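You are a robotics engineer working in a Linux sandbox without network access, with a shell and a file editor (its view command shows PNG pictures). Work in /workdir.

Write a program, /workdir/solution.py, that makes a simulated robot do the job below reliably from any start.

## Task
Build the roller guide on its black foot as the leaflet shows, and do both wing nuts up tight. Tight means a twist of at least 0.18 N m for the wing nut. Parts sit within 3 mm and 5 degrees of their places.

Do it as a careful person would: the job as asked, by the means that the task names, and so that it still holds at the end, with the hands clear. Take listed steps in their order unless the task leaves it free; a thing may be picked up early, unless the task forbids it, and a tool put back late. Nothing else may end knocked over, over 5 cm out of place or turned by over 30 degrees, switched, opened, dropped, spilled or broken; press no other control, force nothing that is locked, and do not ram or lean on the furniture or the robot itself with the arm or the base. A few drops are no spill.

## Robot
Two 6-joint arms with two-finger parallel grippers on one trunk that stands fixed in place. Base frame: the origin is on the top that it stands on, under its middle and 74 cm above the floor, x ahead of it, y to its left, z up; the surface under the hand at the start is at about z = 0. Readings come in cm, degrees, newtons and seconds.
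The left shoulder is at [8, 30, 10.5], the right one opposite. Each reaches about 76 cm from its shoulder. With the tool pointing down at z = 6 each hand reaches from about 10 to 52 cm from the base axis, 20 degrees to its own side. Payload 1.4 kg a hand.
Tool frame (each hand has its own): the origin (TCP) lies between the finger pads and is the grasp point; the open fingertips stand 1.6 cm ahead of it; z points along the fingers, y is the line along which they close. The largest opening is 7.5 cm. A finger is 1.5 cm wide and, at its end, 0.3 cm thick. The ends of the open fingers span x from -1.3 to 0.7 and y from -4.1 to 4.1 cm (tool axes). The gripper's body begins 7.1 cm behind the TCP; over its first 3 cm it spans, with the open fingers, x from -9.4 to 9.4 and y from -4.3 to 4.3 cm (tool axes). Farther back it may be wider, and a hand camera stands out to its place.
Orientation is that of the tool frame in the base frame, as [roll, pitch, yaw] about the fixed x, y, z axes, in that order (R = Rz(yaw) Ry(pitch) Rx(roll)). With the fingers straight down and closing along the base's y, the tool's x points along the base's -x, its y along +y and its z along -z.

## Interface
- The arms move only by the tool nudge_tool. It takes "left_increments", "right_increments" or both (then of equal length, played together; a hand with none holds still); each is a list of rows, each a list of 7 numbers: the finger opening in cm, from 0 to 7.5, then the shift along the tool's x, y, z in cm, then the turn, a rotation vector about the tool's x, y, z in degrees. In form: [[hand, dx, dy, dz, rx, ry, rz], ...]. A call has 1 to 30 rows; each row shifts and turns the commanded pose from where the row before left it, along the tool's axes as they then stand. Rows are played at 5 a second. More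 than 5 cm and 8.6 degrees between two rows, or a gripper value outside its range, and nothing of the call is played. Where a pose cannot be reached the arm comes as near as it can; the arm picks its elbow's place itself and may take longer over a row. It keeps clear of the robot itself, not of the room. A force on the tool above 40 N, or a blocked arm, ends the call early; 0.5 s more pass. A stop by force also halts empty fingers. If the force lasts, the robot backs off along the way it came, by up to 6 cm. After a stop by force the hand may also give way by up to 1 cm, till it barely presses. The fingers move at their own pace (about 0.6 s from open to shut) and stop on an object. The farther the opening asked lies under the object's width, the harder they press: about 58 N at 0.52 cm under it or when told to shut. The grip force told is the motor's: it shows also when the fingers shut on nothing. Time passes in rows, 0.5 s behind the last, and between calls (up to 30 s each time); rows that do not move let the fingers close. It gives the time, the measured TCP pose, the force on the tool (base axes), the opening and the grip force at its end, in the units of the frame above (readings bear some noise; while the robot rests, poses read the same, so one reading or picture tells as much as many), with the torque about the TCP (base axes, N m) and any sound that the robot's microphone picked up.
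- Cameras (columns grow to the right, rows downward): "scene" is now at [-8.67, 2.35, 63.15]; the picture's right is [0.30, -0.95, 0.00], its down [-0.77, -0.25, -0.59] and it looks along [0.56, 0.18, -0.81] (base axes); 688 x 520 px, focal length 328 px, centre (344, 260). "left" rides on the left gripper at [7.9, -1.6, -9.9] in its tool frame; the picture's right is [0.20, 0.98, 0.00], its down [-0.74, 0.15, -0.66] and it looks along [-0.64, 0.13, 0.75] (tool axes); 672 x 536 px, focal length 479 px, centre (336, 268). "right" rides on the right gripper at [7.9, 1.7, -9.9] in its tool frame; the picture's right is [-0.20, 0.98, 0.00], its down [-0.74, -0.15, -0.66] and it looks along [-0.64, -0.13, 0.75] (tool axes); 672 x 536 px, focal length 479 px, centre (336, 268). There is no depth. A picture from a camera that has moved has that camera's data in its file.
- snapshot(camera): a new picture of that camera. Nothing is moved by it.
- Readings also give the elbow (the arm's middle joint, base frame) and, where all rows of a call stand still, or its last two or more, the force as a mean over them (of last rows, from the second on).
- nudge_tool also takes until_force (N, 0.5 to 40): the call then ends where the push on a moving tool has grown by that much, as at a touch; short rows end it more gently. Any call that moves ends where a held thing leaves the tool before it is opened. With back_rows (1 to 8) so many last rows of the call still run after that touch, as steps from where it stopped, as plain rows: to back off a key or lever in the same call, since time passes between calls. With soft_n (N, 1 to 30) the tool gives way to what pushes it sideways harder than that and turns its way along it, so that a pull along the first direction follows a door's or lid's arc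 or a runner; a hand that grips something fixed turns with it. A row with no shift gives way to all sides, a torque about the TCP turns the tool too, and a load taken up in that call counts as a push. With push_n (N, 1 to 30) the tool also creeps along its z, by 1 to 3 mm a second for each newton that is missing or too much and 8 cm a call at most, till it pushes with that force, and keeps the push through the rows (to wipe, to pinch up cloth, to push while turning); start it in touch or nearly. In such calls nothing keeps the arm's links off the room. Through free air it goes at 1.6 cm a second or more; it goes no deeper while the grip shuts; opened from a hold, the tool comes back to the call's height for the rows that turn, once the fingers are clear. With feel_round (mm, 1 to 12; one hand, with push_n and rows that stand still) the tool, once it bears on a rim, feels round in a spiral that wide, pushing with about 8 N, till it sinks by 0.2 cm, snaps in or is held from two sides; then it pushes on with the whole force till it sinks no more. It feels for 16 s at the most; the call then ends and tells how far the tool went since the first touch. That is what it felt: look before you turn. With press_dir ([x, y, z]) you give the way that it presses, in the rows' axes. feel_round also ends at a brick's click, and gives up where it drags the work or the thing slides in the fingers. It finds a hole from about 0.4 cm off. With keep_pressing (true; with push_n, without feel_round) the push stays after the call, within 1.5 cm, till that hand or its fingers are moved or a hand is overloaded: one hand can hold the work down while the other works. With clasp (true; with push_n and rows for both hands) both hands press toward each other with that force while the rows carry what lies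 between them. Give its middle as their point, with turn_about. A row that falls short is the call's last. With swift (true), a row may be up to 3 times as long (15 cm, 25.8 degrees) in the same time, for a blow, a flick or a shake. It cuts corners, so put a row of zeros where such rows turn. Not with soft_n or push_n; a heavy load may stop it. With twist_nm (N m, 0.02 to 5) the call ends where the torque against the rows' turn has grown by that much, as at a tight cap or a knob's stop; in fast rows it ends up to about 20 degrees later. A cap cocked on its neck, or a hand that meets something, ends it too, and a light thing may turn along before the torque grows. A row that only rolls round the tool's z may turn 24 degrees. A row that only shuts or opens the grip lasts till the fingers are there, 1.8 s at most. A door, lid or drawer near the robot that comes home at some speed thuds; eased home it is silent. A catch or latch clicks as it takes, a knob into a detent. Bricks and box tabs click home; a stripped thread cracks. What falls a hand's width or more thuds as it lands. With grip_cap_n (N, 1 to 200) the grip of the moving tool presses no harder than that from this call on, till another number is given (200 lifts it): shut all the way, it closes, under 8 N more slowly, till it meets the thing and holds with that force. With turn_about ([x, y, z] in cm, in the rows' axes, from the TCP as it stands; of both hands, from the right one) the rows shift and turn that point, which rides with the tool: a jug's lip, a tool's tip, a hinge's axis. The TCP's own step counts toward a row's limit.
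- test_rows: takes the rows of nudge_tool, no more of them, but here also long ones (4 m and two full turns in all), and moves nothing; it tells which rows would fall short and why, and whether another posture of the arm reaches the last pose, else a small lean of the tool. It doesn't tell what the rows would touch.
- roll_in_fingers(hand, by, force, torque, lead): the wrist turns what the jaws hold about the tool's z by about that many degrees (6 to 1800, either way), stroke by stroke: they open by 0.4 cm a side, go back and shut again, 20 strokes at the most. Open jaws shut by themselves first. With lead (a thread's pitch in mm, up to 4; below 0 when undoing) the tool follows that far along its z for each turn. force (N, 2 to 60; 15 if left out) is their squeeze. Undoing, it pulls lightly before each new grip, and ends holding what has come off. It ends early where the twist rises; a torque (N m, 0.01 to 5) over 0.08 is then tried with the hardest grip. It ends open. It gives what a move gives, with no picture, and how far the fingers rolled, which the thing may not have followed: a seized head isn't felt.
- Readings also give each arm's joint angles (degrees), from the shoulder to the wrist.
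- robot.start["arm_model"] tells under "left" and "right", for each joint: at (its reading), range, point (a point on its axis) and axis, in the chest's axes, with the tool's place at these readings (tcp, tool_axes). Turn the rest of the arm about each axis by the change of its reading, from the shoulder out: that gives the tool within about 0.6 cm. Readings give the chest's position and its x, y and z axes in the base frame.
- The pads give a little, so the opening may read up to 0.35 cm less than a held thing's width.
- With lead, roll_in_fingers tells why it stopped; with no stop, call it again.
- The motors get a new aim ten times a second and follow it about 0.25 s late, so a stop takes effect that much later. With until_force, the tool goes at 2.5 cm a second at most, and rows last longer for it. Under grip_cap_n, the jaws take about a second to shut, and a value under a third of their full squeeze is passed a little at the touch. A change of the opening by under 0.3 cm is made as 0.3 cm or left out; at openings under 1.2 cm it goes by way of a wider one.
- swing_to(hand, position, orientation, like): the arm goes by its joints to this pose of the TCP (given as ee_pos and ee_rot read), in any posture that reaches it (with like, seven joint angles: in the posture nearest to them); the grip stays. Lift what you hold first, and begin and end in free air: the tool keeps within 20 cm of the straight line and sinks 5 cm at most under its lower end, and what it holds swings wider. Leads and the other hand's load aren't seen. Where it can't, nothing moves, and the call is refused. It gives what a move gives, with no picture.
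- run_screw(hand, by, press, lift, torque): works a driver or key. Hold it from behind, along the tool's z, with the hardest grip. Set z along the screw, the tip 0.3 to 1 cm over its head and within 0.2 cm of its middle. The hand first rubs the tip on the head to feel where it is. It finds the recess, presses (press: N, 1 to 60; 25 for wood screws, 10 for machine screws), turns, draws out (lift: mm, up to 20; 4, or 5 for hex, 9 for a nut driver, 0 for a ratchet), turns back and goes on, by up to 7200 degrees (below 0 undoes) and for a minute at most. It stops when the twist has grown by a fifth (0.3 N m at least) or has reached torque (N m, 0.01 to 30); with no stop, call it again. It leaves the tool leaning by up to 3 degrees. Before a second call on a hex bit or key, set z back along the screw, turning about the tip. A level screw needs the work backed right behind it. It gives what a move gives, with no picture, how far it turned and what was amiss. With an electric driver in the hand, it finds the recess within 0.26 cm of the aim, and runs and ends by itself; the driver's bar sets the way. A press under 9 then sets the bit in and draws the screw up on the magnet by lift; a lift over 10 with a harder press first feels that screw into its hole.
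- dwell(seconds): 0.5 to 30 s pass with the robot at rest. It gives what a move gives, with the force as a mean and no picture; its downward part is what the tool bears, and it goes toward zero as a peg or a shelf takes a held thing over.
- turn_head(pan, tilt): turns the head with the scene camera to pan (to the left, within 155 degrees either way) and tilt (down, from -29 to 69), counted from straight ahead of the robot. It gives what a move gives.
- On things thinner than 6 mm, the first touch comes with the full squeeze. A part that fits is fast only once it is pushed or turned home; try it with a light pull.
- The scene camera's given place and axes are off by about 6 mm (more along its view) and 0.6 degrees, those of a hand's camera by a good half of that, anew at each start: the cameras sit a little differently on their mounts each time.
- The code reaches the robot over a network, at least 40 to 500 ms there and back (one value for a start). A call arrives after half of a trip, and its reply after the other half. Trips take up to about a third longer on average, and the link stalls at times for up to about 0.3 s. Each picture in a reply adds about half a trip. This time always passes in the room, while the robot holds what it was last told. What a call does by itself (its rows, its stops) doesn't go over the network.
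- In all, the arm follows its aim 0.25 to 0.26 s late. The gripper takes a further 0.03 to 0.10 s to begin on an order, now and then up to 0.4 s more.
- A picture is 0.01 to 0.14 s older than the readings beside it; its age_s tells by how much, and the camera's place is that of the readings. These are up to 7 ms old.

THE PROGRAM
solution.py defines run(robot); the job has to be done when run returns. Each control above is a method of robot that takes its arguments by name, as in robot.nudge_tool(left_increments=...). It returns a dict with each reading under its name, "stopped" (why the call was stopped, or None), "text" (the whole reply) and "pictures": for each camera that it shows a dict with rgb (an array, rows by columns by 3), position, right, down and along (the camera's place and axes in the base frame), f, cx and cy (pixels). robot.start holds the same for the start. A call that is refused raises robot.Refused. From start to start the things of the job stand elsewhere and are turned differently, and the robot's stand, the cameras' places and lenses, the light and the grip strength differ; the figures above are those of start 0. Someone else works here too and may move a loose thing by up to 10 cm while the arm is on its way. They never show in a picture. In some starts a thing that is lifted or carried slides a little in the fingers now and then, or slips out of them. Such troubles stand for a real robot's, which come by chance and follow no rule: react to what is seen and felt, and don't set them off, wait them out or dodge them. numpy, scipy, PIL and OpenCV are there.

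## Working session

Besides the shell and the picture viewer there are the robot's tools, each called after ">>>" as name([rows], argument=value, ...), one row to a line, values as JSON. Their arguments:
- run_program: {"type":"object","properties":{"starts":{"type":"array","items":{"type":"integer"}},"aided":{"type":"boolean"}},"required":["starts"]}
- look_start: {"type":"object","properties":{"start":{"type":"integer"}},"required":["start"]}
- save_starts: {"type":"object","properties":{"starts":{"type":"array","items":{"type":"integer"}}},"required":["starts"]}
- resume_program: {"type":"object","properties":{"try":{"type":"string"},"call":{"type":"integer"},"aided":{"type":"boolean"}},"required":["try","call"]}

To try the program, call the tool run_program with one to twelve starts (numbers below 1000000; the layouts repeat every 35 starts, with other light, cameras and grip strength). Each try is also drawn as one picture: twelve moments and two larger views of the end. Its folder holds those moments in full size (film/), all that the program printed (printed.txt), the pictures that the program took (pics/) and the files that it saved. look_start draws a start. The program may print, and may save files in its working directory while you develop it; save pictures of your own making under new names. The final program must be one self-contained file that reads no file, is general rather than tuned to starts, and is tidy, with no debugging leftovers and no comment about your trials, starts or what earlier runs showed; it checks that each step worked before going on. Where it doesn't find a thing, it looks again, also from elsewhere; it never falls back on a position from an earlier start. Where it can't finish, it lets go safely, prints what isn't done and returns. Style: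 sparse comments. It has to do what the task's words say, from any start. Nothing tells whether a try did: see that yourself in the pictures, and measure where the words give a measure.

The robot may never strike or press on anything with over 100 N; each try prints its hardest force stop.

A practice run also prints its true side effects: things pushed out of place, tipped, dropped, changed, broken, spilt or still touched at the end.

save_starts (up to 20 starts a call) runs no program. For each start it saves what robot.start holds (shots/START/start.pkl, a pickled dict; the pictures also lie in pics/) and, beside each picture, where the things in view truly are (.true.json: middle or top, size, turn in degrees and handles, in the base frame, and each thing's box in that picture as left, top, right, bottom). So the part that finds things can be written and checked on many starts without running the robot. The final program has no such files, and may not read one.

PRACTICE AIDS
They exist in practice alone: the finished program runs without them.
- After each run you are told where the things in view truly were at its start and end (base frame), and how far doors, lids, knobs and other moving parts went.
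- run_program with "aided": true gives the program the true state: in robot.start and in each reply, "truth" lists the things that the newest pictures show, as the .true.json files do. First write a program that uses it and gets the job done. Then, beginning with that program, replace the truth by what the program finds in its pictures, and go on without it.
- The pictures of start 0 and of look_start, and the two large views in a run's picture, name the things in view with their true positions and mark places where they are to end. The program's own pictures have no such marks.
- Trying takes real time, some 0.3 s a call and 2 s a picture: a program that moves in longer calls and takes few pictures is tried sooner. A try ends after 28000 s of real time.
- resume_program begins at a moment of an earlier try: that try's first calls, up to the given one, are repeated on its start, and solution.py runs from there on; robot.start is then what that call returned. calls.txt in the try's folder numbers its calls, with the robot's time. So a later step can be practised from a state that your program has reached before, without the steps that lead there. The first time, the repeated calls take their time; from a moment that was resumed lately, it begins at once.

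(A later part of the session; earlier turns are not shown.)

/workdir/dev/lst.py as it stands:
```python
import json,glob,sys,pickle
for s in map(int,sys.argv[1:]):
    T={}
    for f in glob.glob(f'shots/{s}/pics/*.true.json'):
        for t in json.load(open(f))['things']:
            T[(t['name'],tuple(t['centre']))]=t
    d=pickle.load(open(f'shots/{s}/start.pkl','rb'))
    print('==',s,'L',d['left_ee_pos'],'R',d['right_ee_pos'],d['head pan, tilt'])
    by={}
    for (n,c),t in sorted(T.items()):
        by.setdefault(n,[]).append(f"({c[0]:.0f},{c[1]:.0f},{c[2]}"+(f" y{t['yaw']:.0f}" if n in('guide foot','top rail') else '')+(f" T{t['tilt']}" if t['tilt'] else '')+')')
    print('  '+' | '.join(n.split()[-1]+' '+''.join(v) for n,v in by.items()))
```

```bash
cd /workdir; for s in 56; do echo "== $s"; wc -l runs/035_start$s/say.txt; cut -c1-190 runs/035_start$s/say.txt | grep -v "^ *[0-9.]* *[0-9]* *fit" | head -230; done
```

```text
== 56
308 runs/035_start56/say.txt
 12   27 survey lea(64,7)1.0 sta(46,29)0.6 boa(33,28)0.9 foo(19,22)0.9 tra(36,-16)1.0 spa(36,-19)0.0 spa(36,-14)0.0 rai(42,8)0.9 rol(29,-16)0.9 rol(31,-3)0.9 rol(29,-24)0.9 nut(44,-5)0.8 nut
 12   27 plan axle [46.188 25.023  3.1  ] left cost 2.6 tilt 10 goal [19.166 18.034  0.45 ]
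 14   42    see foot 0.85/1908/2.1 [ 5.2 -7.9  0.   0.   0.   0.1] 
 16   46    see foot 0.91/1503/2.6 [-0.7  0.4  0.   0.  -0.   3.1] 
 18   48    see foot 0.80/1668/1.6 [-0.   0.1  0.   0.   0.  -0.4] 
 20   50    see foot 0.87/1733/1.1 [ 0.3  0.   0.   0.  -0.  -0.2] 
 22   56    see foot 0.82/1516/1.9 [ 0.1  0.3 -0.   0.  -0.  -0.3] 
 24   58    see foot 0.89/1401/3.2 [ 0.3 -0.   0.  -0.  -0.  -0.1] 
 26   61    see foot 0.89/1459/1.8 [-0.1  0.1 -0.   0.  -0.   0.3] 
 28   65    see stand 0.71/1008/1.3 [-1.3 -4.1 -0.  -0.  -0.  -0.7] 
 28   65    see leaflet 0.95/574/1.0 [ 4.6 -4.9  0.   0.2 -0.   1.1] 
 28   65    see board 0.00/0/0.0 [0. 0. 0. 0. 0. 0.] 
 28   65    see rail 0.00/0/0.0 [0. 0. 0. 0. 0. 0.] 
 28   65    see axle 0.85/179/3.7 [3.  1.  0.1 0.3 1.1 0. ] 
 28   65    see axle 0.72/157/3.0 [2.8 0.7 0.  0.2 0.5 0. ] 
 28   65    see nut 0.38/169/1.7 [0. 0. 0. 0. 0. 0.] 
 28   65    see bush 0.95/50/0.4 [-0.  -3.4 -0.6 -2.9  0.  -0. ] 
 28   65    see bush 0.00/0/0.0 [0. 0. 0. 0. 0. 0.] 
 28   65    see axle 0.82/147/2.5 [ 2.4  0.4 -0.  -0.4  0.4  0. ] 
 28   65 replan left cost 1.1 tilt 15 goal [19.707 18.634  0.45 ]
 30   70    see axle 0.88/227/3.4 [ 0.1  0.1  0.   0.  -0.1 -0. ] 
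 30   70 at grasp [3.069 1.084 0.721]
 32   72    see axle 0.81/225/5.6 [ 0.  -0.  -0.  -0.  -0.1 -0. ] 
 32   72 at grasp [-1.72   1.035 -1.285]
 33   73 shut 0.65 [ 0.19 -0.13  1.57]
 35   75    see axle 0.93/198/0.8 [ 0.2  0.3 -0.2  0.2 -0.  -0. ] 
 35   75 in hand [ 0.624  1.732 -1.877  0.281 -0.081 -0.012]
 36   75    ask every row is in reach
 38   80    see axle 0.95/197/0.7 [-0.  -0.1 -0.1  0.   0.1 -0. ] 
 38   80    see foot 0.85/1556/1.4 [ 0.1 -0.   0.   0.  -0.   0.2] 
 38   80    miss [ 0.1  1.9 77.8  0.4  0.5]
 41   84    see axle 0.86/197/0.4 [ 0.  -0.1 -0.1  0.  -0.   0. ] 
 41   84    see foot 0.83/1604/2.5 [-0.2  0.3 -0.   0.   0.   0. ] 
 41   84    miss [-1.  -3.4 26.1  2.2  2.9]
 41   84    aim [ 0.375 -2.068]
 42   87    aim [ 0.358 -0.87 ]
 43   89    aim [-0.351 -0.148]
 44   91 sunk [0. 0.] [ 1.2 -0.1 14.9 -0.9 -1.2] [-1.44 -0.09  8.92]
 45   94    stirred 1.30 [ 1.1 -0.3 14.9 -1.1 -1.3]
 46   97    stirred 1.80 [-0.  -1.3 13.4 -1.1 -1.3]
 47  100    stirred 2.20 [ 0.1 -0.9 11.  -1.5 -1.8]
 49  102    see axle 0.79/79/1.1 [ -0.  -11.4   2.6 -14.9  -0.1  -3.9] DRIFT 0.25
 49  102    see foot 0.80/1919/3.1 [-0.3  0.3 -0.   0.   0.  -0.2] 
 49  102    miss [ -0.2 -12.6   5.8   0.6  14.8]
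 49  102 SETBACK the axle has turned in the fingers
 52  108    see axle 0.81/187/4.9 [ -0.6   7.7  -7.6  15.4   2.  -11.7] 
 52  108    see foot 0.87/1901/2.1 [ 0.3  0.2 -0.   0.   0.   0.3] 
 52  108    miss [ -2.5   7.7  67.2   4.  -14.8]
 52  108 SETBACK the axle has turned in the fingers
 54  112    see axle 0.78/193/1.3 [-0.3  0.6  0.5 -0.   0.1 -2.1] 
 54  112    see foot 0.92/765/2.8 [-0.1  0.1  0.  -0.  -0.  -0.3] 
 54  112    miss [ 2.2  0.2 76.  -0.  -0.1]
 57  117    see axle 0.65/193/0.6 [-0.1  0.1  0.2 -0.2  0.  -0.5] 
 57  117    see foot 0.85/1082/3.3 [ 0.2 -0.4  0.  -0.  -0.   0.1] 
 57  117    miss [-3.  -3.3 27.5  2.6  3.4]
 57  117    aim [ 1.084 -0.382]
 58  119    aim [0.422 0.292]
 59  122 sunk [0. 0.] [ 3.4  3.4  8.9 -1.9 -1.9] [-2.14  0.19  3.76]
 61  124    see axle 0.78/126/1.3 [-0.8  1.9 -3.5  2.4  0.6 -0. ] DRIFT 0.10
 61  124    see foot 0.85/1135/1.7 [-0.1 -0.   0.   0.  -0.   0. ] 
 61  124    miss [ 4.   4.4  5.6 -2.3 -0.7]
 64  128    see foot 0.81/892/0.9 [ 0.1  0.  -0.  -0.   0.  -0. ] 
 64  128    see axle 0.72/201/4.1 [-3.  -0.4  6.6 -3.5 -0.9 -0. ] DRIFT 0.05
 64  128 TRUE axle [-2.78  0.6   4.3 ] tilt 0 yaw -160.0 foot [18.9, 22.6] 92.00
 66  131    see foot 0.85/1800/1.2 [ 0.2 -0.   0.  -0.   0.  -0.1] 
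 66  131    see axle 0.72/146/1.3 [ 2.6  5.7 -1.2  2.6  0.4 -0. ] DRIFT 0.80
 66  131 TRUE axle [-2.78  0.6   4.3 ] tilt 0 yaw -160.0 foot [18.9, 22.6] 92.00
 68  135    see foot 0.83/1760/1.8 [ 0.  -0.3  0.  -0.   0.   0.1] 
 68  135    see axle 0.75/205/5.9 [-4.9  2.   6.7  0.4  0.9  0. ] 
 68  135 TRUE axle [-2.78  0.6   4.3 ] tilt 0 yaw -160.0 foot [18.9, 22.6] 92.00
 70  142    see foot 0.86/1237/2.3 [-0.1  0.2  0.  -0.  -0.  -0.2] 
 70  142    see axle 0.81/228/1.1 [-0.1 -0.1  2.8 -3.1  0.7 -0. ] DRIFT 0.05
 70  142 TRUE axle [-2.78  0.6   4.3 ] tilt 0 yaw -160.0 foot [18.9, 22.6] 92.00
 70  142 SETBACK the axle is not at its seat
 71  142    ask every row is in reach
 72  142    ask every row is in reach
 72  142 plan axle [45.435 34.158  3.103] left cost 2.3 tilt 15 goal [19.664 18.657  0.45 ]
 74  148    see stand 0.74/884/4.8 [ 0.5  0.2 -0.  -0.1 -0.   0.1] 
 74  148    see board 0.00/0/0.0 [0. 0. 0. 0. 0. 0.] 
 74  148    see bush 0.00/0/0.0 [0. 0. 0. 0. 0. 0.] 
 74  148    see axle 0.87/161/1.3 [-1.8 -1.2 -0.  -0.5 -0.5  0.1] DRIFT 0.25
 75  148    ask every row is in reach
 76  148    ask every row is in reach
 76  148 replan left cost 2.3 tilt 15 goal [19.627 18.614  0.452]
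 78  152    see axle 0.92/226/1.0 [-1.6 -0.8 -0.  -0.2 -0.2  0.1] DRIFT 0.25
 78  152 at grasp [ 2.505  1.393 -0.05 ]
 79  154 shut 0.65 [-1.27  0.25  0.66]
 81  156    see axle 0.97/170/1.3 [ 0.9  1.2  1.1  0.4 -0.2  0. ] 
 81  156 in hand [-0.439 -1.153  2.15   0.332 -0.126  0.049]
 82  156    ask every row is in reach
 84  160    see axle 0.93/170/0.5 [ 0.  -0.  -0.1  0.2 -0.1  0. ] 
 84  160    see foot 0.78/814/1.1 [-0.1  0.1  0.  -0.  -0.   0. ] 
 84  160    miss [ 0.6  1.8 76.4  0.2  0.1]
 87  165    see axle 0.88/75/0.3 [-0.  -0.  -0.  -0.   0.1  0. ] 
 87  165    see foot 0.84/1201/1.7 [ 0.2 -0.3  0.  -0.   0.   0. ] 
 87  165    miss [-2.6 -3.1 26.3  2.1  3.2]
 87  165    aim [ 0.773 -0.628]
 88  167    aim [ 0.096 -0.067]
 89  170 sunk [0. 0.] [ 1.   0.4 14.8 -1.6 -0.7] [-1.65  1.76  9.07]
 90  173    stirred 1.30 [ 1.2  0.1 14.8 -1.6 -0.9]
 91  176    stirred 1.80 [ 1.1 -0.5 14.8 -1.7 -0.9]
 92  179    stirred 2.20 [-3.2 -7.4 15.1 -1.1  0.6]
 93  182    stirred 2.50 [ -2.3 -10.1  15.   -1.4   1.2]
 94  185    stirred 2.80 [  1.6 -10.6  14.8  -2.2   1.4]
 95  188    stirred 2.00 [ 1.  -6.1 15.  -2.   0.5]
 97  190    see axle 0.74/68/0.2 [ 0.  0.  0. -0.  0. -0.] 
 97  190    see foot 0.66/1223/1.0 [-0.1  0.1 -0.   0.  -0.   0.1] 
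 97  190    miss [-0.1 -1.3 29.2  0.   0.4]
 99  192    see axle 0.35/39/0.5 [0. 0. 0. 0. 0. 0.] 
 99  192    see foot 0.79/1216/1.3 [ 0.2 -0.1  0.  -0.   0.   0. ] 
 99  192    miss [-4.3 -3.2 26.4  2.6  3.3]
 99  192    aim [ 1.208 -0.807]
100  195    aim [ 0.701 -1.088]
101  197    aim [ 1.403 -2.035]
102  199    aim [ 1.081 -0.431]
103  201    aim [ 1.002 -0.577]
104  203    aim [0.09  0.123]
105  206 sunk [0.2 0. ] [-0.9 -0.4 14.9 -0.8 -0.8] [-2.93  0.94  9.35]
106  209    stirred 1.30 [-0.7 -0.6 15.  -1.1 -0.9]
107  212    stirred 1.80 [-0.7 -0.6 15.  -1.1 -1. ]
108  215    stirred 2.20 [-2.5 -3.1 15.1 -0.8 -0.5]
109  218    stirred 2.50 [ 0.2  0.2 13.1 -1.5 -1.1]
110  221    stirred 2.80 [ 0.9  2.4  8.8 -2.  -2.1]
112  223    see axle 0.00/0/0.0 [0. 0. 0. 0. 0. 0.] 
112  223    see foot 0.75/1253/1.4 [ 0.7  1.5 -0.   0.1  0.  -0.7] DRIFT 0.25
112  223    miss [ 0.2 -0.3  4.4  0.2  0.4]
115  226    see foot 0.73/1090/1.1 [ 0.1  0.  -0.  -0.  -0.  -0. ] 
115  226    see axle 0.52/69/0.7 [-0.1  0.   7.5  0.4  0.9 -0. ] DRIFT 0.05
115  226 TRUE axle [-3.6  -0.04  3.1 ] tilt 0 yaw -142.0 foot [18.7, 22.6] 91.00
117  229    see foot 0.86/1118/2.2 [-0.1 -0.   0.  -0.  -0.  -0.3] 
117  229    see axle 0.87/74/0.6 [ 0.1  0.  -5.2 -1.7 -0.2 -0. ] DRIFT 0.05
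117  229 TRUE axle [-3.6  -0.04  3.1 ] tilt 0 yaw -142.0 foot [18.7, 22.6] 91.00
118  229    ask every row is in reach
119  229    ask every row is in reach
119  229 plan axle [45.847 29.728  3.099] left cost 2.8 tilt 15 goal [19.334 22.292  0.449]
121  235    see stand 0.81/817/2.8 [ 3.6  2.   0.  -0.1  0.  -0.1] DRIFT 0.25
121  235    see board 0.00/0/0.0 [0. 0. 0. 0. 0. 0.] 
121  235    see nut 0.21/178/1.9 [0. 0. 0. 0. 0. 0.] 
121  235    see bush 0.00/0/0.0 [0. 0. 0. 0. 0. 0.] 
121  235    see axle 0.85/163/1.4 [-2.8 -0.8 -0.  -0.2 -0.3 -0.1] DRIFT 0.25
122  235    ask every row is in reach
122  235 replan left cost 2.8 tilt 15 goal [19.359 22.294  0.449]
124  240    see axle 0.93/224/2.8 [ 0.   0.  -0.   0.  -0.1 -0.1] 
124  240 at grasp [ 0.738  0.14  -0.535]
125  241 shut 0.65 [-0.97 -0.13  1.11]
127  243    see axle 0.95/179/0.7 [ 0.2  0.5  0.2  0.1 -0.   0. ] 
127  243 in hand [ 0.214 -0.714  0.235 -0.057 -0.042  0.008]
128  243    ask every row is in reach
130  248    see axle 0.82/180/0.9 [-0.   0.1  0.1 -0.3  0.1  0. ] 
130  248    see foot 0.88/832/2.0 [-0.4  0.2 -0.   0.  -0.  -0.1] 
130  248    miss [ 2.2  0.2 76.3  0.4  0.6]
133  253    see axle 0.82/180/1.0 [-0.1  0.1  0.1 -0.2  0.1  0. ] 
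133  253    see foot 0.85/1095/3.0 [ 0.2 -0.3 -0.  -0.   0.   0.1] 
133  253    miss [-2.8 -4.2 27.3  2.3  4.1]
133  253    aim [ 1.347 -0.279]
134  255    aim [0.415 0.133]
135  258 sunk [0. 0.] [ 1.2  1.3 15.2 -1.  -1.5] [-1.12 -0.4   9.55]
136  261    stirred 1.30 [ 0.4 -0.1 12.3 -1.2 -1.9]
137  264    stirred 1.80 [ 1.1 -0.   9.6 -1.6 -2.5]
139  266    see axle 0.85/92/0.3 [-0.   0.1  0.1 -0.1 -0.   0. ] 
139  266    see foot 0.88/1419/3.3 [ 0.6 -0.2 -0.  -0.   0.   0.1] 
139  266    miss [-0.1 -0.1  4.   0.4  0.1]
142  269    see foot 0.93/874/1.8 [-0.1  0.3  0.  -0.  -0.  -0. ] 
142  269    see axle 0.86/190/0.3 [-0.2 -0.   0.  -0.  -0.  -0. ] 
142  269 TRUE axle [ 0.  -0.   3.1] tilt 0 yaw -179.0 [-0.28  1.11  2.  ] tilt 90 yaw -175.0 foot [18.7, 22.7] 91.00
142  269 plan nut [44.603 20.55   0.84 ] none
144  273    see board 0.97/359/0.4 [-3.1  1.8  0.   0.   0.   0. ] 
144  273    see rail 0.69/1290/1.2 [-0.3 -6.8  0.  -0.   0.   1.9] 
144  273    see stand 0.73/715/1.6 [ 0.7  0.  -0.  -0.  -0.  -0. ] 
144  273    see bush 0.00/0/0.0 [0. 0. 0. 0. 0. 0.] 
144  273    rival 0 True 0.42 against 0.42
144  273    rival 2.20 True 0.47 against 0.42
144  273    rival 0 True 0.43 against 0.42
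144  273    rival 2.20 True 0.47 against 0.42
144  273    see nut 0.38/258/1.7 [0. 0. 0. 0. 0. 0.] 
144  273 spotted nut [45.643 22.236  0.84 ] 0.53
144  273 SETBACK no axle where one was expected
144  273 SETBACK no axle was seen
154  295 survey lea(64,6)3.0 foo(19,22)3.0 axl(19,19)3.0 axl(19,22)3.0 sta(46,30)0.7 axl(46,25)0.0 axl(46,30)0.0 axl(45,34)0.0 boa(34,28)0.7 tra(36,-17)0.7 spa(36,-19)0.0 spa(36,-14)0.0 rol(
154  295 plan axle [45.143 34.044  3.1  ] left cost 2.1 tilt 15 goal [19.096 25.845  0.449]
156  310    see stand 0.87/732/1.4 [-0.8  1.3  0.  -0.   0.  -1.4] 
156  310    see board 0.00/0/0.0 [0. 0. 0. 0. 0. 0.] 
156  310    see axle 0.16/190/0.7 [0. 0. 0. 0. 0. 0.] 
156  310    see axle 0.12/172/0.3 [0. 0. 0. 0. 0. 0.] 
156  310    see bush 0.00/0/0.0 [0. 0. 0. 0. 0. 0.] 
156  310    see bush 0.00/0/0.0 [0. 0. 0. 0. 0. 0.] 
156  310    see washer 0.00/0/0.0 [0. 0. 0. 0. 0. 0.] 
156  310    see axle 0.13/164/0.4 [0. 0. 0. 0. 0. 0.] 
156  310 spotted spacer [57.261 28.54   0.65 ] 0.73
156  310 SETBACK no axle where one was expected
157  310    ask every row is in reach
157  310 plan axle [45.493 29.476  3.102] left cost 1.3 tilt 15 goal [19.119 25.849  0.449]
159  314    see stand 0.84/801/1.8 [-0.1  0.5  0.  -0.  -0.   0.1] 
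159  314    see board 0.00/0/0.0 [0. 0. 0. 0. 0. 0.] 
159  314    see axle 0.13/159/0.5 [0. 0. 0. 0. 0. 0.] 
159  314    see spacer 0.45/133/3.5 [0. 0. 0. 0. 0. 0.] 
159  314    see bush 0.97/42/0.6 [ 0.  -0.3  0.5 -7.5  0.  -0. ] 
159  314    see bush 0.00/0/0.0 [0. 0. 0. 0. 0. 0.] 
159  314    see axle 0.11/162/0.2 [0. 0. 0. 0. 0. 0.] 
159  314 SETBACK no axle where one was expected
160  314    ask every row is in reach
160  314 plan axle [45.814 24.966  3.104] left cost 1.6 tilt 15 goal [19.151 25.859  0.449]
162  318    see stand 0.78/923/1.5 [ 0.1  0.1 -0.  -0.1 -0.  -0. ] 
162  318    see board 0.00/0/0.0 [0. 0. 0. 0. 0. 0.] 
162  318    see rail 0.00/0/0.0 [0. 0. 0. 0. 0. 0.] 
162  318    see bush 0.00/0/0.0 [0. 0. 0. 0. 0. 0.] 
162  318    see axle 0.14/164/0.4 [0. 0. 0. 0. 0. 0.] 
162  318 SETBACK no axle where one was expected
164  322    see foot 0.73/1621/1.9 [-0.1  0.3 -0.   0.   0.  -0.1] 
164  322 spotted washer [31.108 33.76   1.85 ] 0.71
164  322 spotted washer [30.586 28.787  1.85 ] 0.68
164  322 spotted rail [16.897 21.335  0.6  ] 0.68
164  322 spotted nut [20.905 13.862  2.44 ] 0.76
166  325    see foot 0.85/1569/3.8 [-0.2  0.   0.  -0.   0.  -0. ] 
166  325 spotted washer [31.108 33.76   1.85 ] 0.72
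166  325 spotted washer [30.586 28.787  1.85 ] 0.72
166  325 spotted washer [30.063 23.814  1.85 ] 0.71
168  328    see foot 0.90/1369/2.3 [ 0.2 -0.   0.  -0.  -0.   0.1] 
168  328 spotted washer [31.108 33.76   1.85 ] 0.66
168  328 spotted washer [30.586 28.787  1.85 ] 0.66
168  328 spotted rail [16.719 22.203  0.6  ] 0.81
168  328 spotted rail [21.979 20.742  0.6  ] 0.70
168  328 spotted spacer [20.093 27.455  2.25 ] 0.47
171  337    see foot 0.88/1334/1.1 [-0.  0.  0. -0. -0.  0.] 
171  337 spotted washer [30.586 28.787  1.85 ] 0.20
171  337 spotted washer [30.063 23.814  1.85 ] 0.67
171  337 spotted rail [16.486 21.809  0.6  ] 0.82
171  337 spotted nut [23.441 18.926  0.84 ] 0.54
171  337 spotted spacer [21.29  28.907  3.2  ] 0.72
173  342    see foot 0.89/688/2.6 [-0.1 -0.4  0.  -0.   0.  -0. ] 
```

```bash
cd /workdir; cat dev/t74.py; cat dev/debug.py; cat dev/harness.py; cat dev/src/d_arm.py dev/src/e_motion.py
```

```text
from replay import *
import replay
run=sys.argv[1]; R=Replay(run,int(sys.argv[2])); replay.PROXY=R
def sy(*a):
    if a[0]=='sunk': print(R.n,*a)
    if a[0]=='   miss':
        arm=next(a for a in j.arms if a.load); p=arm.load; F=j.foot.pose()
        f=[t for t in R.truth if t['name']=='guide foot'][0]; FT=nearest_twin(standing(*f['centre'][:2],0,f['yaw']*DEG),F)
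        est=apply(inverse(F),p.middle()[None])[0]
        c=min(((apply(inverse(FT),np.array([t['centre']]))[0],t) for t in R.truth if NAMES.get(t['name'])==p.kind),key=lambda e:norm(e[0]-est))
        W=turn((heading(F)-tool_yaw(arm.pose()))*Z)
        ax=W@(inverse(F)@p.pose())[:3,2]
        print(R.n,'true-est (fwd,left,up)',(W@(c[0]-est)).round(2),'est tilt',(ax[:2]/DEG).round(1),'true',c[1]['tilt'],'local',gap(p.local(),G[0] if G else p.local()).round(2)[:3],(gap(p.local(),G[0] if G else p.local())[3:]/DEG).round(1), 'sd',np.sqrt(np.diag(j.belief.cov[p.part,p.part])).round(3)); G.append(p.local())
G=[]
replay.say=sy
j=Job(R)
try: j.build()
except (End,Setback) as e: pass
def note(body, fit, before, drifted):
    d = gap(body.local(), before)
    say('   see', '%s %.2f/%d/%.1f' % (body.kind, fit.score, fit.length, fit.surprise), np.r_[d[:3] * 10, d[3:] / DEG].round(1), 'DRIFT %.2f' % np.ravel(drifted)[0] if drifted is not None else '')
def show(t):
    return ['none'] if not t else [t.arm.name, 'cost %.1f tilt %.0f' % (t.cost, np.arccos(np.clip(-t.grasp[2, 2], -1, 1)) / DEG), 'goal', t.goal[:3, 3]]
NAMES = {'guide foot': 'foot', 'steel axle': 'axle', 'thrust washer': 'washer', 'bronze bush': 'bush', 'guide roller': 'roller', 'spacer': 'spacer', 'top rail': 'rail', 'wing nut': 'nut'}
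def truly(job, part):
    T = PROXY.truth or []
    f = [t for t in T if t['name'] == 'guide foot']
    if f:
        F = standing(*f[0]['centre'][:2], 0, f[0]['yaw'] * DEG); F = nearest_twin(F, job.foot.pose())
        c = [(apply(inverse(F), np.array([t['centre']]))[0], t) for t in T if NAMES.get(t['name']) == part.kind]
        c = [(p, t) for p, t in c if norm(p[:2] - part.local()[:2, 3]) < 2.5]
        say('TRUE', part.kind, *['%s tilt %s yaw %s' % (p.round(2), t['tilt'], t['yaw']) for p, t in c], 'foot', f[0]['centre'][:2], f[0]['yaw'])
def _miss(job, b, seat):
    P = inverse(job.seat_pose(seat, 0, 0)) @ b.pose(); return np.r_[P[:3, 3] * 10, P[:2, 2] / DEG].round(1)
Job.miss = _miss


# ======== development harness
import pickle as _pickle, sys as _sys, types as _types, traceback as _tb, time as _time, os as _os
np.set_printoptions(precision=3, suppress=True, linewidth=200)
_mod = _types.ModuleType('job'); _sys.modules['job'] = _mod
for _k, _v in list(globals().items()):
    if isinstance(_v, type) and _v.__module__ == __name__:
        _v.__module__ = 'job'; setattr(_mod, _k, _v)
LOG = []
class Proxy:
    def __init__(s, robot):
        s.robot, s.start, s.Refused, s.n, s.truth, s.time = robot, robot.start, robot.Refused, 0, robot.start.get('truth'), robot.start.get('time', 0)
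        s.rec('start', {}, robot.start)
    def rec(s, name, kw, r):
        d = {k: v for k, v in r.items() if k != 'pictures'}
        d['pictures'] = {c: {a: b for a, b in p.items() if a != 'rgb'} for c, p in r.get('pictures', {}).items()}
        d['call'], d['kw'], d['n'] = name, kw, s.n
        LOG.append(d)
        if r.get('truth'): s.truth = r['truth']
        s.time = r.get('time', s.time); s.text = r.get('text')
        if r.get('stopped'): say('STOP', r['stopped'][:90])
    def __getattr__(s, name):
        def call(**kw):
            s.n += 1
            try: r = getattr(s.robot, name)(**kw)
            except s.Refused as e:
                LOG.append(dict(call=name, kw=kw, n=s.n, refused=str(e), pictures={})); say('REFUSED', name, e); raise
            s.rec(name, kw, r)
            return r
        return call
PROXY = None
def say(*a):
    a = ['%3d %4.0f' % (PROXY.n, PROXY.time) if PROXY else ''] + [('%.2f' % x if isinstance(x, float) else x) for x in a]
    with open('say.txt', 'a') as f: print(*a, file=f)
    if str(a[1]) == 'cpu': print(*a)
class _P(_pickle.Pickler):
    def persistent_id(s, o): return 'robot' if isinstance(o, Proxy) else None
class _U(_pickle.Unpickler):
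    def persistent_load(s, k): return PROXY
def keep(job):
    with open('state%03d.pkl' % PROXY.n, 'wb') as f: _P(f).dump(job)
def restore(path):
    with open(path, 'rb') as f: j = _U(f).load()
    for b, s in zip(j.built, SEATS): b.seat = getattr(b, 'seat', None) or s
    for b in j.bodies: b.tight = getattr(b, 'tight', False); b.seat = getattr(b, 'seat', None); b.tested = getattr(b, 'tested', False)
    for a in j.arms: a.shyness = getattr(a, 'shyness', .5); a.note(PROXY.last); a.aim = None
    return j
def resumed(robot):
    import glob
    robot.last = robot.start
    if 'left_ee_pos' not in robot.start: robot.last = robot.dwell(seconds=0.5)
    return restore(RESUME)
if 'RESUME' in globals(): _Job, Job = Job, resumed
_main = run
def run(robot):
    global PROXY
    PROXY = Proxy(robot); t = _time.process_time()
    try: _main(PROXY)
    except Exception: _tb.print_exc(file=_sys.stdout)
    finally:
        _pickle.dump(LOG, open('log.pkl', 'wb')); say('cpu', _time.process_time() - t)
# ---------------------------------------------------------------- arms

JOINT_AXES = (2, 1, 1, 1, 0, 2)
FRICTION_LAG = np.array([0.3, 0.62, 0.65, 0.62, 0.58, 0.42]) * DEG
BACKLASH = np.array([0.07, 0.04, 0.04, 0.06, 0.06, 0.08]) * DEG
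STIFFNESS = np.array([8000, 8000, 8000, 1000, 1000, 1000])  # N cm for each radian
HIGH = np.array([0, -32, 78, 99, 0, 0]) * DEG
PARKED = np.array([115, 10, 60, 90, 0, 0]) * DEG
MOUNT_ERROR = np.array([0.25, 0.25, 0.4, 0.35 * DEG, 0.35 * DEG, 0.35 * DEG])


def link_errors():
    sigmas = np.tile([0.03, 0.03, 0.03, 0.1 * DEG, 0.1 * DEG, 0.1 * DEG], (6, 1))
    sigmas[0] = 1.0, 1.0, 0.7, 0.4 * DEG, 0.4 * DEG, 0
    sigmas[range(6), np.add(JOINT_AXES, 3)] = np.array([1.0, 1.0, 1.5, 3.0, 1.5, 4.0]) * DEG
    return sigmas.ravel()


class Kinematics:
    """One arm, its joints counted from the upright stretched posture, and its estimated errors."""

    def __init__(self, start, name, belief):
        self.name, self.belief, self.shyness = name, belief, 0.5
        model = start["arm_model"][name]
        used = [i for i, axis in enumerate(model["axis"]) if any(axis)]
        chest = np.array(start["chest position"])
        points, axes = np.array(model["point"])[used] + chest, np.array(model["axis"])[used]
        tool = frame(model["tcp"] + chest, turn(turn_vector(np.array(model["tool_axes"]).T)))
        points[4] = points[5] = points[4] + axes[4] * ((points[5] - points[4]) @ axes[4])
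        self.base = points[0]
        shoulder = points[1] - points[0]
        lengths = norm(np.diff(points, axis=0))[1:]
        self.links = np.array([self.base, (norm(shoulder[:2]), 0, shoulder[2]), *np.outer(lengths, Z),
                               -apply(inverse(tool), points[4:5])[0]])
        now = self.joints(tool)
        signs = np.sign([T[:3, k] @ axis for T, k, axis in zip(self.chain(now), JOINT_AXES, axes)])
        ends = (np.array(model["range"])[used].T - np.array(model["at"])[used]) * DEG * signs + now
        self.low, self.high = ends.min(0), ends.max(0)
        self.low[4], self.high[4] = -78 * DEG, 78 * DEG
        self.errors = belief.add(link_errors())
        self.sag = belief.add(np.array([0.3, 0.4, 0.3, 0.3]) * DEG)
        self.lash = belief.add(BACKLASH)
        self.mount = belief.add(MOUNT_ERROR)
        self.nominal_mount = inverse(self.read_pose(start)) @ Picture(start["pictures"][name]).pose

    def read_pose(self, reply):
        turned = Rotation.from_euler("xyz", reply[self.name + "_ee_rot"], degrees=True)
        return frame(reply[self.name + "_ee_pos"], turned.as_matrix())

    def chain(self, q, errors=None):
        """Poses of the six joints and of the tool."""
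        poses, T = [], np.eye(4)
        for i, axis in enumerate(JOINT_AXES):
            T = T @ frame(self.links[i])
            if errors is not None:
                T = T @ errors[..., i, :, :]
            T = T @ hinge(axis, q[..., i])
            poses.append(T)
        return poses + [T @ frame(self.links[6])]

    def nominal(self, q):
        return self.chain(q)[-1]

    def true(self, q, state=None):
        state = self.belief.mean if state is None else state
        upper, fore, wrist = np.moveaxis(np.cumsum(q[..., 1:4], -1), -1, 0)
        loads = np.stack([np.sin(upper) + np.sin(fore), np.sin(fore) + 0.3 * np.sin(wrist),
                          np.sin(wrist) * np.cos(q[..., 4]), np.cos(wrist) * np.sin(q[..., 4])], -1)
        bent = np.pad(state[..., self.sag] * loads, [(0, 0)] * (max(q.ndim, state.ndim) - 1) + [(1, 1)])
        errors = small(state[..., self.errors].reshape(state.shape[:-1] + (6, 6)))
        return self.chain(q + bent + state[..., self.lash], errors)[-1]

    def camera_mount(self, state=None):
        state = self.belief.mean if state is None else state
        return self.nominal_mount @ small(state[..., self.mount])

    def joints(self, T):
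        """Joint angles for a nominal tool pose; the elbow is straight where it is out of reach."""
        R = T[..., :3, :3]
        wrist = T[..., :3, 3] - R @ self.links[6] - self.base
        azimuth = np.arctan2(wrist[..., 1], wrist[..., 0])
        M = hinge(2, -azimuth)[..., :3, :3] @ R
        slope = np.arctan2(M[..., 0, 2], M[..., 2, 2]) % (2 * np.pi)
        a, b, c = self.links[2:5, 2]
        out = norm(wrist[..., :2]) - self.links[1, 0] - c * np.sin(slope)
        up = wrist[..., 2] - self.links[1, 2] - c * np.cos(slope)
        elbow = np.arccos(np.clip((out ** 2 + up ** 2 - a * a - b * b) / (2 * a * b), -1, 1))
        shoulder = np.arctan2(out, up) - np.arctan2(b * np.sin(elbow), a + b * np.cos(elbow))
        return np.stack([azimuth, shoulder, elbow, slope - shoulder - elbow,
                         np.arcsin(np.clip(-M[..., 1, 2], -1, 1)),
                         np.arctan2(M[..., 1, 0], M[..., 1, 1])], -1)

    def reach(self, T, rounds=3):
        """Joint readings at which the tool truly has this pose."""
        q = self.joints(T)
        for _ in range(rounds):
            q = self.joints(T @ inverse(self.true(q)) @ self.nominal(q))
        return q

    def room(self, q):
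        """Angle left to the nearest end of a joint's range, a stretched elbow counting as one."""
        low = np.maximum(self.low, np.where(np.arange(6) == 2, 10 * DEG, -np.inf))
        return np.minimum(q - low, self.high - q).min(-1)

    def rates(self, q, points):
        """Where points of the tool are, and how they move with each joint."""
        places = apply(self.true(q + np.vstack([np.zeros(6), 1e-4 * np.eye(6)])), points)
        return places[0], np.moveaxis(places[1:] - places[0], 0, -1) / 1e-4

    def lowered(self, q, points, height):
        """The posture in which the shoulder alone has brought points of the tool to a height."""
        q = q.copy()
        for _ in range(2):
            places, rates = self.rates(q, points)
            q[1] += (height - places[:, 2].mean()) / rates[:, 2, 1].mean()
        return q


class Arm(Kinematics):
    """Moves one arm, keeping track of its measured joints (q) and its commanded ones (aim)."""

    def __init__(self, robot, name, belief):
        super().__init__(robot.start, name, belief)
        self.robot, self.grip = robot, OPEN
        self.load = self.aim = self.commanded = None
        self.q = self.joints(self.read_pose(robot.start))
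        self.note(robot.start)

    def note(self, reply):
        before, self.q = self.q, self.joints(self.read_pose(reply))
        self.belief.fade(self.lash, np.exp(-np.abs(self.q - before) / (3 * DEG)), BACKLASH)
        self.opening = reply[self.name + "_width"]
        self.force = np.array(reply.get(self.name + "_mean force", reply[self.name + "_contact_force"]))
        self.torque = np.array(reply[self.name + "_wrist_torque"])
        self.angles = reply[self.name + "_joint angles"]
        short = next((key for key in reply if "out of reach" in key), None)
        self.stopped = reply["stopped"] or short
        self.shyness = min(self.shyness + 0.3 * bool(short), 1.4)

    def pose(self, state=None):
        return self.true(self.q, state)

    def regain(self):
        """Command the present pose by name, as a stop leaves the command unknown. False if that is refused."""
        self.aim, self.commanded = self.q, self.nominal(self.q)
        turned = Rotation.from_matrix(self.commanded[:3, :3]).as_euler("xyz", degrees=True)
        try:
            self.note(self.robot.swing_to(hand=self.name, position=self.commanded[:3, 3].tolist(),
                                          orientation=turned.tolist(), like=list(self.angles)))
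        except self.robot.Refused:
            return False
        return not self.stopped

    def relax(self):
        """Command the present posture, so that the arm pushes on nothing."""
        self.play([self.q])

    def rows(self, aims, commanded):
        """The rows that lead from a commanded pose through some postures, and the pose that they end at."""
        rows, units = [], np.repeat([1, DEG], 3)
        for pose in self.nominal(np.array(aims)):
            # The robot takes two decimals; what is rounded off goes into the next row.
            rows.append(np.r_[self.grip, gap(pose, commanded) / units].round(2))
            commanded = commanded @ small(rows[-1][1:] * units)
        return np.array(rows), commanded

    def play(self, aims, grip=None):
        """Play a row for each aim, and more where a step is too long. False if it was stopped."""
        known = self.aim is not None or self.regain()
        self.grip = self.grip if grip is None else grip
        steps = [self.aim]
        for aim in aims:
            step = gap(self.nominal(aim), self.nominal(steps[-1]))
            count = int(max(norm(step[:3]) / 4.6, norm(step[3:]) / (8.2 * DEG))) + 1
            steps += list(np.linspace(steps[-1], aim, count + 1)[1:])
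        rows, self.commanded = self.rows(steps[1:], self.commanded)
        self.aim = None
        for chunk in np.array_split(rows, (len(rows) + 29) // 30):
            self.note(self.robot.nudge_tool(**{self.name + "_increments": chunk.tolist()}))
            if self.stopped:
                return False
        self.aim = steps[-1] if known else None
        return True

    def parked(self):
        return abs(self.q[0]) > PARKED[0] - 5 * DEG

    def permits(self, start, end):
        """Whether the robot would let the arm go between two postures. A parked arm cannot tell and says yes."""
        if self.parked() or self.aim is None:
            return True
        ends = [np.r_[q[0], HIGH[1:]] for q in (self.q, start)]
        path = np.vstack([(self.q + ends[0]) / 2, np.linspace(*ends, 4), (ends[1] + start) / 2,
                          np.linspace(start, end, 7) + FRICTION_LAG * np.tanh((end - start) / DEG)])
        reply = self.robot.test_rows(**{self.name + "_increments": self.rows(path, self.commanded)[0].tolist()})
        say('   ask', reply["text"][:60])
        return "fall short" not in reply["text"]

    def set_grip(self, grip):
        return self.play([self.q if self.aim is None else self.aim], grip)

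    def lead(self, path):
        """The aims that make the joints run along a path in spite of their friction."""
        earlier = np.vstack([self.q] * 3 + [path])[:len(path)]
        return path + FRICTION_LAG * np.tanh((path - earlier) / (0.2 * DEG))

    def paced(self, path, pace):
        """A path cut into rows of at most so many cm, easing in and out."""
        path = np.vstack([self.q, path])
        steps = gap(self.nominal(path[1:]), self.nominal(path[:-1]))
        rows = np.max([norm(steps[:, :3]) / pace, norm(steps[:, 3:]) / (7 * DEG),
                       np.abs(np.diff(path[:, 1:3], axis=0)).max(1) / (5 * DEG)], 0)
        times = np.r_[0, np.cumsum(rows + 1e-9)]
        speeds = np.ones(int(times[-1]) + 3)
        speeds[[0, -2, -1]] = 0.5, 0.6, 0.25
        marks = np.cumsum(speeds) / speeds.sum() * times[-1]
        return np.stack([np.interp(marks, times, joint) for joint in path.T], 1)

    def follow(self, path, pace, grip=None):
        """Go along a path and come to rest."""
        aims = self.lead(self.paced(path, pace))
        return self.play([*aims, aims[-1], aims[-1]], grip)

    def line(self, *poses):
        """The joint path that takes the tool straight from pose to pose."""
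        points = []
        for a, b in zip((self.pose(), *poses), poses):
            points.append(a @ small(np.outer(np.linspace(0, 1, 9)[1:], gap(b, a))))
        return self.reach(np.concatenate(points))

    def edge_to(self, q, ways=np.array([1, 1, 1, -1, 1, 1])):
        """Bring joints to their places with a run-up, each its own way, so that their lag is known."""
        run_up, lead = ways * DEG, ways * FRICTION_LAG
        return self.play([q - run_up - lead] * 2 + [q - share * run_up + lead for share in (0.6, 0.3, 0.1, 0, 0)])

    def aim_at(self, points, goals, tolerance):
        """Work the wrist till the shoulder alone would bring points of the tool down on their goals."""
        used = slice(3, 5 if len(points) == 1 else 6)
        for attempt in range(8):
            places, rates = self.rates(self.lowered(self.q, points, goals[0, 2]), points)
            both = np.concatenate([rates, (goals - places)[..., None]], -1)
            both = (both - both[:, :, 1:2] * both[:, 2:] / both[:, 2:, 1:2])[:, :2]
            rates, miss = both[..., :6], both[..., 6]
            say('   aim', miss.ravel() * 10)
            if norm(miss).max() < tolerance * (1 + attempt / 8):
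                break
            step = np.zeros(6)
            step[used] = np.linalg.lstsq(np.vstack(rates)[:, used], miss.ravel(), rcond=None)[0]
            step[np.abs(step) * np.linalg.norm(rates, axis=1).max(0) < 0.6 * tolerance] = 0
            self.edge_to(self.q + step.clip(-4 * DEG, 4 * DEG), np.sign(step))

    def pushing(self, path, point, force):
        """How far the aims must lie beyond a path for a point of the tool to push with a force."""
        places = apply(self.true(path[:, None] + np.vstack([np.zeros(6), 1e-4 * np.eye(6)])), point[None])[..., 0, :]
        return ((places[:, 1:] - places[:, :1]) @ force[..., None])[..., 0] / 1e-4 / STIFFNESS

    def stir(self, q, point, sideways):
        """Press a point of the tool lightly down while a sideways force goes round once."""
        forces = np.vstack([circle(sideways, 0, sides=8)[np.arange(10) % 8], np.zeros((2, 3))]) - 3 * Z
        self.play(q + FRICTION_LAG * np.eye(6)[1] + self.pushing(q[None], point, forces))
```

```bash
cd /workdir; for s in 52 50 68 13 27 6 28 11 47 29 31 56; do echo "== $s: $(grep -c sunk runs/035_start$s/say.txt) sinks, $(grep -c 'stirred 1.30' runs/035_start$s/say.txt) stirs, $(tail -1 runs/035_start$s/calls.txt | cut -c1-40)"; grep -E "SETBACK|STOP" runs/035_start$s/say.txt | cut -c1-100 | head -14; done
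```

```text
== 52: 18 sinks, 3 stirs, 761 1569.7 s nudge_tool
587 1191 SETBACK the foot is not where it was
== 50: 18 sinks, 1 stirs, 708 1300.0 s nudge_tool
257  425 SETBACK the roller is not between the fingers
377  654 SETBACK the rail is not at its seat
== 68: 17 sinks, 3 stirs, 720 1278.1 s nudge_tool
== 13: 17 sinks, 2 stirs, 685 1353.9 s nudge_tool
== 27: 17 sinks, 1 stirs, 718 1494.7 s nudge_tool
== 6: 18 sinks, 2 stirs, 696 1250.0 s nudge_tool
== 28: 18 sinks, 4 stirs, 761 1669.5 s nudge_tool
587 1266 SETBACK no nut where one was expected
== 11: 17 sinks, 2 stirs, 696 1303.8 s nudge_tool
== 47: 8 sinks, 2 stirs, 1011 1566.7 s nudge_tool
192  361 SETBACK no bush was seen
202  380 SETBACK no bush was seen
208  395 SETBACK no bush was seen
451  697 SETBACK the left arm was stopped: left hand out of reach, approached as far as the arm can
799  916 SETBACK the left arm was stopped: left hand out of reach, approached as far as the arm can
894 1172 SETBACK the bush could not be approached
1009 1557 SETBACK no bush was seen
== 29: 16 sinks, 2 stirs, 776 1736.8 s nudge_tool
496  923 SETBACK no nut was seen
506  943 SETBACK no nut was seen
512  956 SETBACK no nut was seen
634 1317 SETBACK no nut was seen
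646 1347 SETBACK no nut where one was expected
759 1687 SETBACK no nut was seen
773 1721 SETBACK no nut where one was expected
== 31: 17 sinks, 0 stirs, 1132 2378.0 s nudge_tool
249  415 SETBACK no roller was seen
259  434 SETBACK no roller was seen
265  449 SETBACK no roller was seen
365  697 SETBACK no roller was seen
464  938 SETBACK no roller was seen
565 1181 SETBACK no roller was seen
703 1404 SETBACK no rail where one was expected
727 1457 STOP stopped in row 6 (right hand): the held thing left the tool; the commanded pose is now
727 1457 SETBACK the right arm was stopped: stopped in row 6 (right hand): the held thing left the t
739 1475 STOP stopped in row 6 (right hand): the held thing left the tool; the commanded pose is now
739 1475 SETBACK the right arm was stopped: stopped in row 6 (right hand): the held thing left the t
786 1557 SETBACK no nut where one was expected
788 1562 SETBACK no nut where one was expected
955 1910 SETBACK no nut where one was expected
== 56: 5 sinks, 4 stirs, 264 578.6 s nudge_tool
 49  102 SETBACK the axle has turned in the fingers
 52  108 SETBACK the axle has turned in the fingers
 70  142 SETBACK the axle is not at its seat
144  273 SETBACK no axle where one was expected
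144  273 SETBACK no axle was seen
156  310 SETBACK no axle where one was expected
159  314 SETBACK no axle where one was expected
162  318 SETBACK no axle where one was expected
252  539 SETBACK no axle was seen
262  569 SETBACK no axle where one was expected
```

```bash
cd /workdir; grep -vE "   (see|ask|aim|rival) " runs/035_start29/say.txt | cut -c1-330 | sed -n '1,3p'; grep -vE "   (see|ask|aim|rival) " runs/035_start29/say.txt | cut -c1-330 | awk '$1>=400' | grep -vE "stroke|wound|TRUE|spotted" | head -60; python dev/lst.py 29
```

```text
 12   27 survey lea(66,7)1.0 sta(44,32)0.9 foo(30,6)0.9 tra(36,-16)0.9 spa(36,-19)0.0 spa(36,-14)0.0 boa(30,25)1.0 rai(47,-8)0.9 spa(40,-13)0.9 bus(9,15)0.9 rol(41,-33)0.9 bus(43,8)0.9 rol(30,-32)0.9 bus(40,22)0.9 nut(13,-7)0.8 spa(25,-4)0.8 rol(21,-43)0.6 was(26,21)0.6 was(27,26)0.5 was(27,31)0.5 axl(44,28)0.3 axl(44,32)0.3 axl
 12   27 plan axle [44.434 27.924  3.1  ] left cost 2.2 tilt 5 goal [33.438  7.666  0.45 ]
 28   67 replan left cost 1.1 tilt 15 goal [33.643  7.973  0.446]
443  840    gentle 0.11 0.10 0.08 0.07 0.11 0.07 0.06 0.08 0.06 0.04 0.08 0.08 [ 3.7 -2.2 19.4]
461  869    gentle 0.11 0.13 0.10 0.12 0.07 0.09 0.08 0.08 0.08 0.03 0.03 0.06 [ 1.9 -1.9 19.5]
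480  899    gentle 0.10 0.10 0.10 0.15 0.11 0.10 0.05 0.06 0.03 0.06 0.11 0.11 [ 2.5 -2.  20.4]
493  919    tight 0.15 0.14 0.27 0.37 (0.2) 0.62 (0.1) [-5.   4.5 13.8]
496  923 SETBACK no nut was seen
506  943 survey lea(65,7)3.0 foo(30,6)3.0 rai(30,6)3.0 spa(25,4)3.0 bus(34,8)3.0 rol(30,6)3.0 bus(27,5)3.0 rol(34,8)3.0 bus(30,6)3.0 nut(36,9)3.0 spa(36,9)3.0 rol(27,5)3.0 was(27,5)3.0 was(34,8)3.0 was(30,6)3.0 axl(34,8)3.0 axl(30,6)3.0 axl(27,5)3.0 sta(45,32)0.7 boa(30,25)0.9 tra(36,-16)0.9 axl(45,28)0.0 axl(45,37)0.0
506  943 SETBACK no nut was seen
512  956 survey lea(65,7)3.0 foo(30,6)3.0 rai(30,6)3.0 spa(25,4)3.0 bus(34,8)3.0 rol(30,6)3.0 bus(27,5)3.0 rol(34,8)3.0 bus(30,6)3.0 nut(36,9)3.0 spa(36,9)3.0 rol(27,5)3.0 was(27,5)3.0 was(34,8)3.0 was(30,6)3.0 axl(34,8)3.0 axl(30,6)3.0 axl(27,5)3.0 sta(44,33)0.9 tra(36,-16)0.9 boa(30,25)1.0
512  956 SETBACK no nut was seen
520  970 survey lea(65,7)3.0 foo(30,6)3.0 rai(30,6)3.0 spa(25,4)3.0 bus(34,8)3.0 rol(30,6)3.0 bus(27,5)3.0 rol(34,8)3.0 bus(30,6)3.0 nut(36,9)3.0 spa(36,9)3.0 rol(27,5)3.0 was(27,5)3.0 was(34,8)3.0 was(30,6)3.0 axl(34,8)3.0 axl(30,6)3.0 axl(27,5)3.0 sta(45,32)0.7 boa(30,25)0.9 tra(36,-16)0.9
634 1317 SETBACK no nut was seen
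641 1328 survey lea(65,7)3.0 foo(30,6)3.0 rai(30,6)3.0 spa(25,4)3.0 bus(34,8)3.0 rol(30,6)3.0 bus(27,5)3.0 rol(34,8)3.0 bus(30,6)3.0 nut(36,9)3.0 spa(36,9)3.0 rol(27,5)3.0 was(27,5)3.0 was(34,8)3.0 was(30,6)3.0 axl(34,8)3.0 axl(30,6)3.0 axl(27,5)3.0 sta(44,33)0.9 tra(36,-16)0.9 boa(30,25)1.0 axl(44,33)0.1 axl(44,28)0.1
644 1341 plan nut [22.944  7.924  2.44 ] left cost 5.7 tilt 0 goal [24.584  3.443  6.123]
646 1347 SETBACK no nut where one was expected
759 1687 SETBACK no nut was seen
768 1701 survey lea(65,7)3.0 foo(30,6)3.0 rai(30,6)3.0 spa(25,3)3.0 bus(34,7)3.0 rol(30,6)3.0 bus(27,5)3.0 rol(34,7)3.0 bus(30,6)3.0 nut(36,9)3.0 spa(36,9)3.0 rol(27,4)3.0 was(27,5)3.0 was(34,7)3.0 was(30,6)3.0 axl(34,7)3.0 axl(30,6)3.0 axl(27,5)3.0 sta(45,32)0.7 tra(36,-16)0.9 boa(30,25)0.9 axl(45,32)0.0 axl(45,28)0.0
771 1716 plan nut [22.663  7.642  2.44 ] left cost 7.1 tilt 0 goal [24.583  3.279  6.123]
773 1721 SETBACK no nut where one was expected
776 1737 cpu 135.01
== 29 L [39.68, 29.51, 11.47] R [39.84, -29.46, 12.05] [-0.6, 53.6]
  bush (9,15,1.4)(40,22,1.4)(43,8,1.4) | foot (30,6,3.4 y-157) | roller (29,-32,1.3)(40,-33,1.3) | spacer (25,-4,1.6)(39,-13,1.6) | axle (45,28,3.1)(45,32,3.1)(45,36,3.1) | washer (27,20,1.9)(27,25,1.9)(28,30,1.9) | rail (47,-8,0.6 y-108) | nut (13,-7,0.9)
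```

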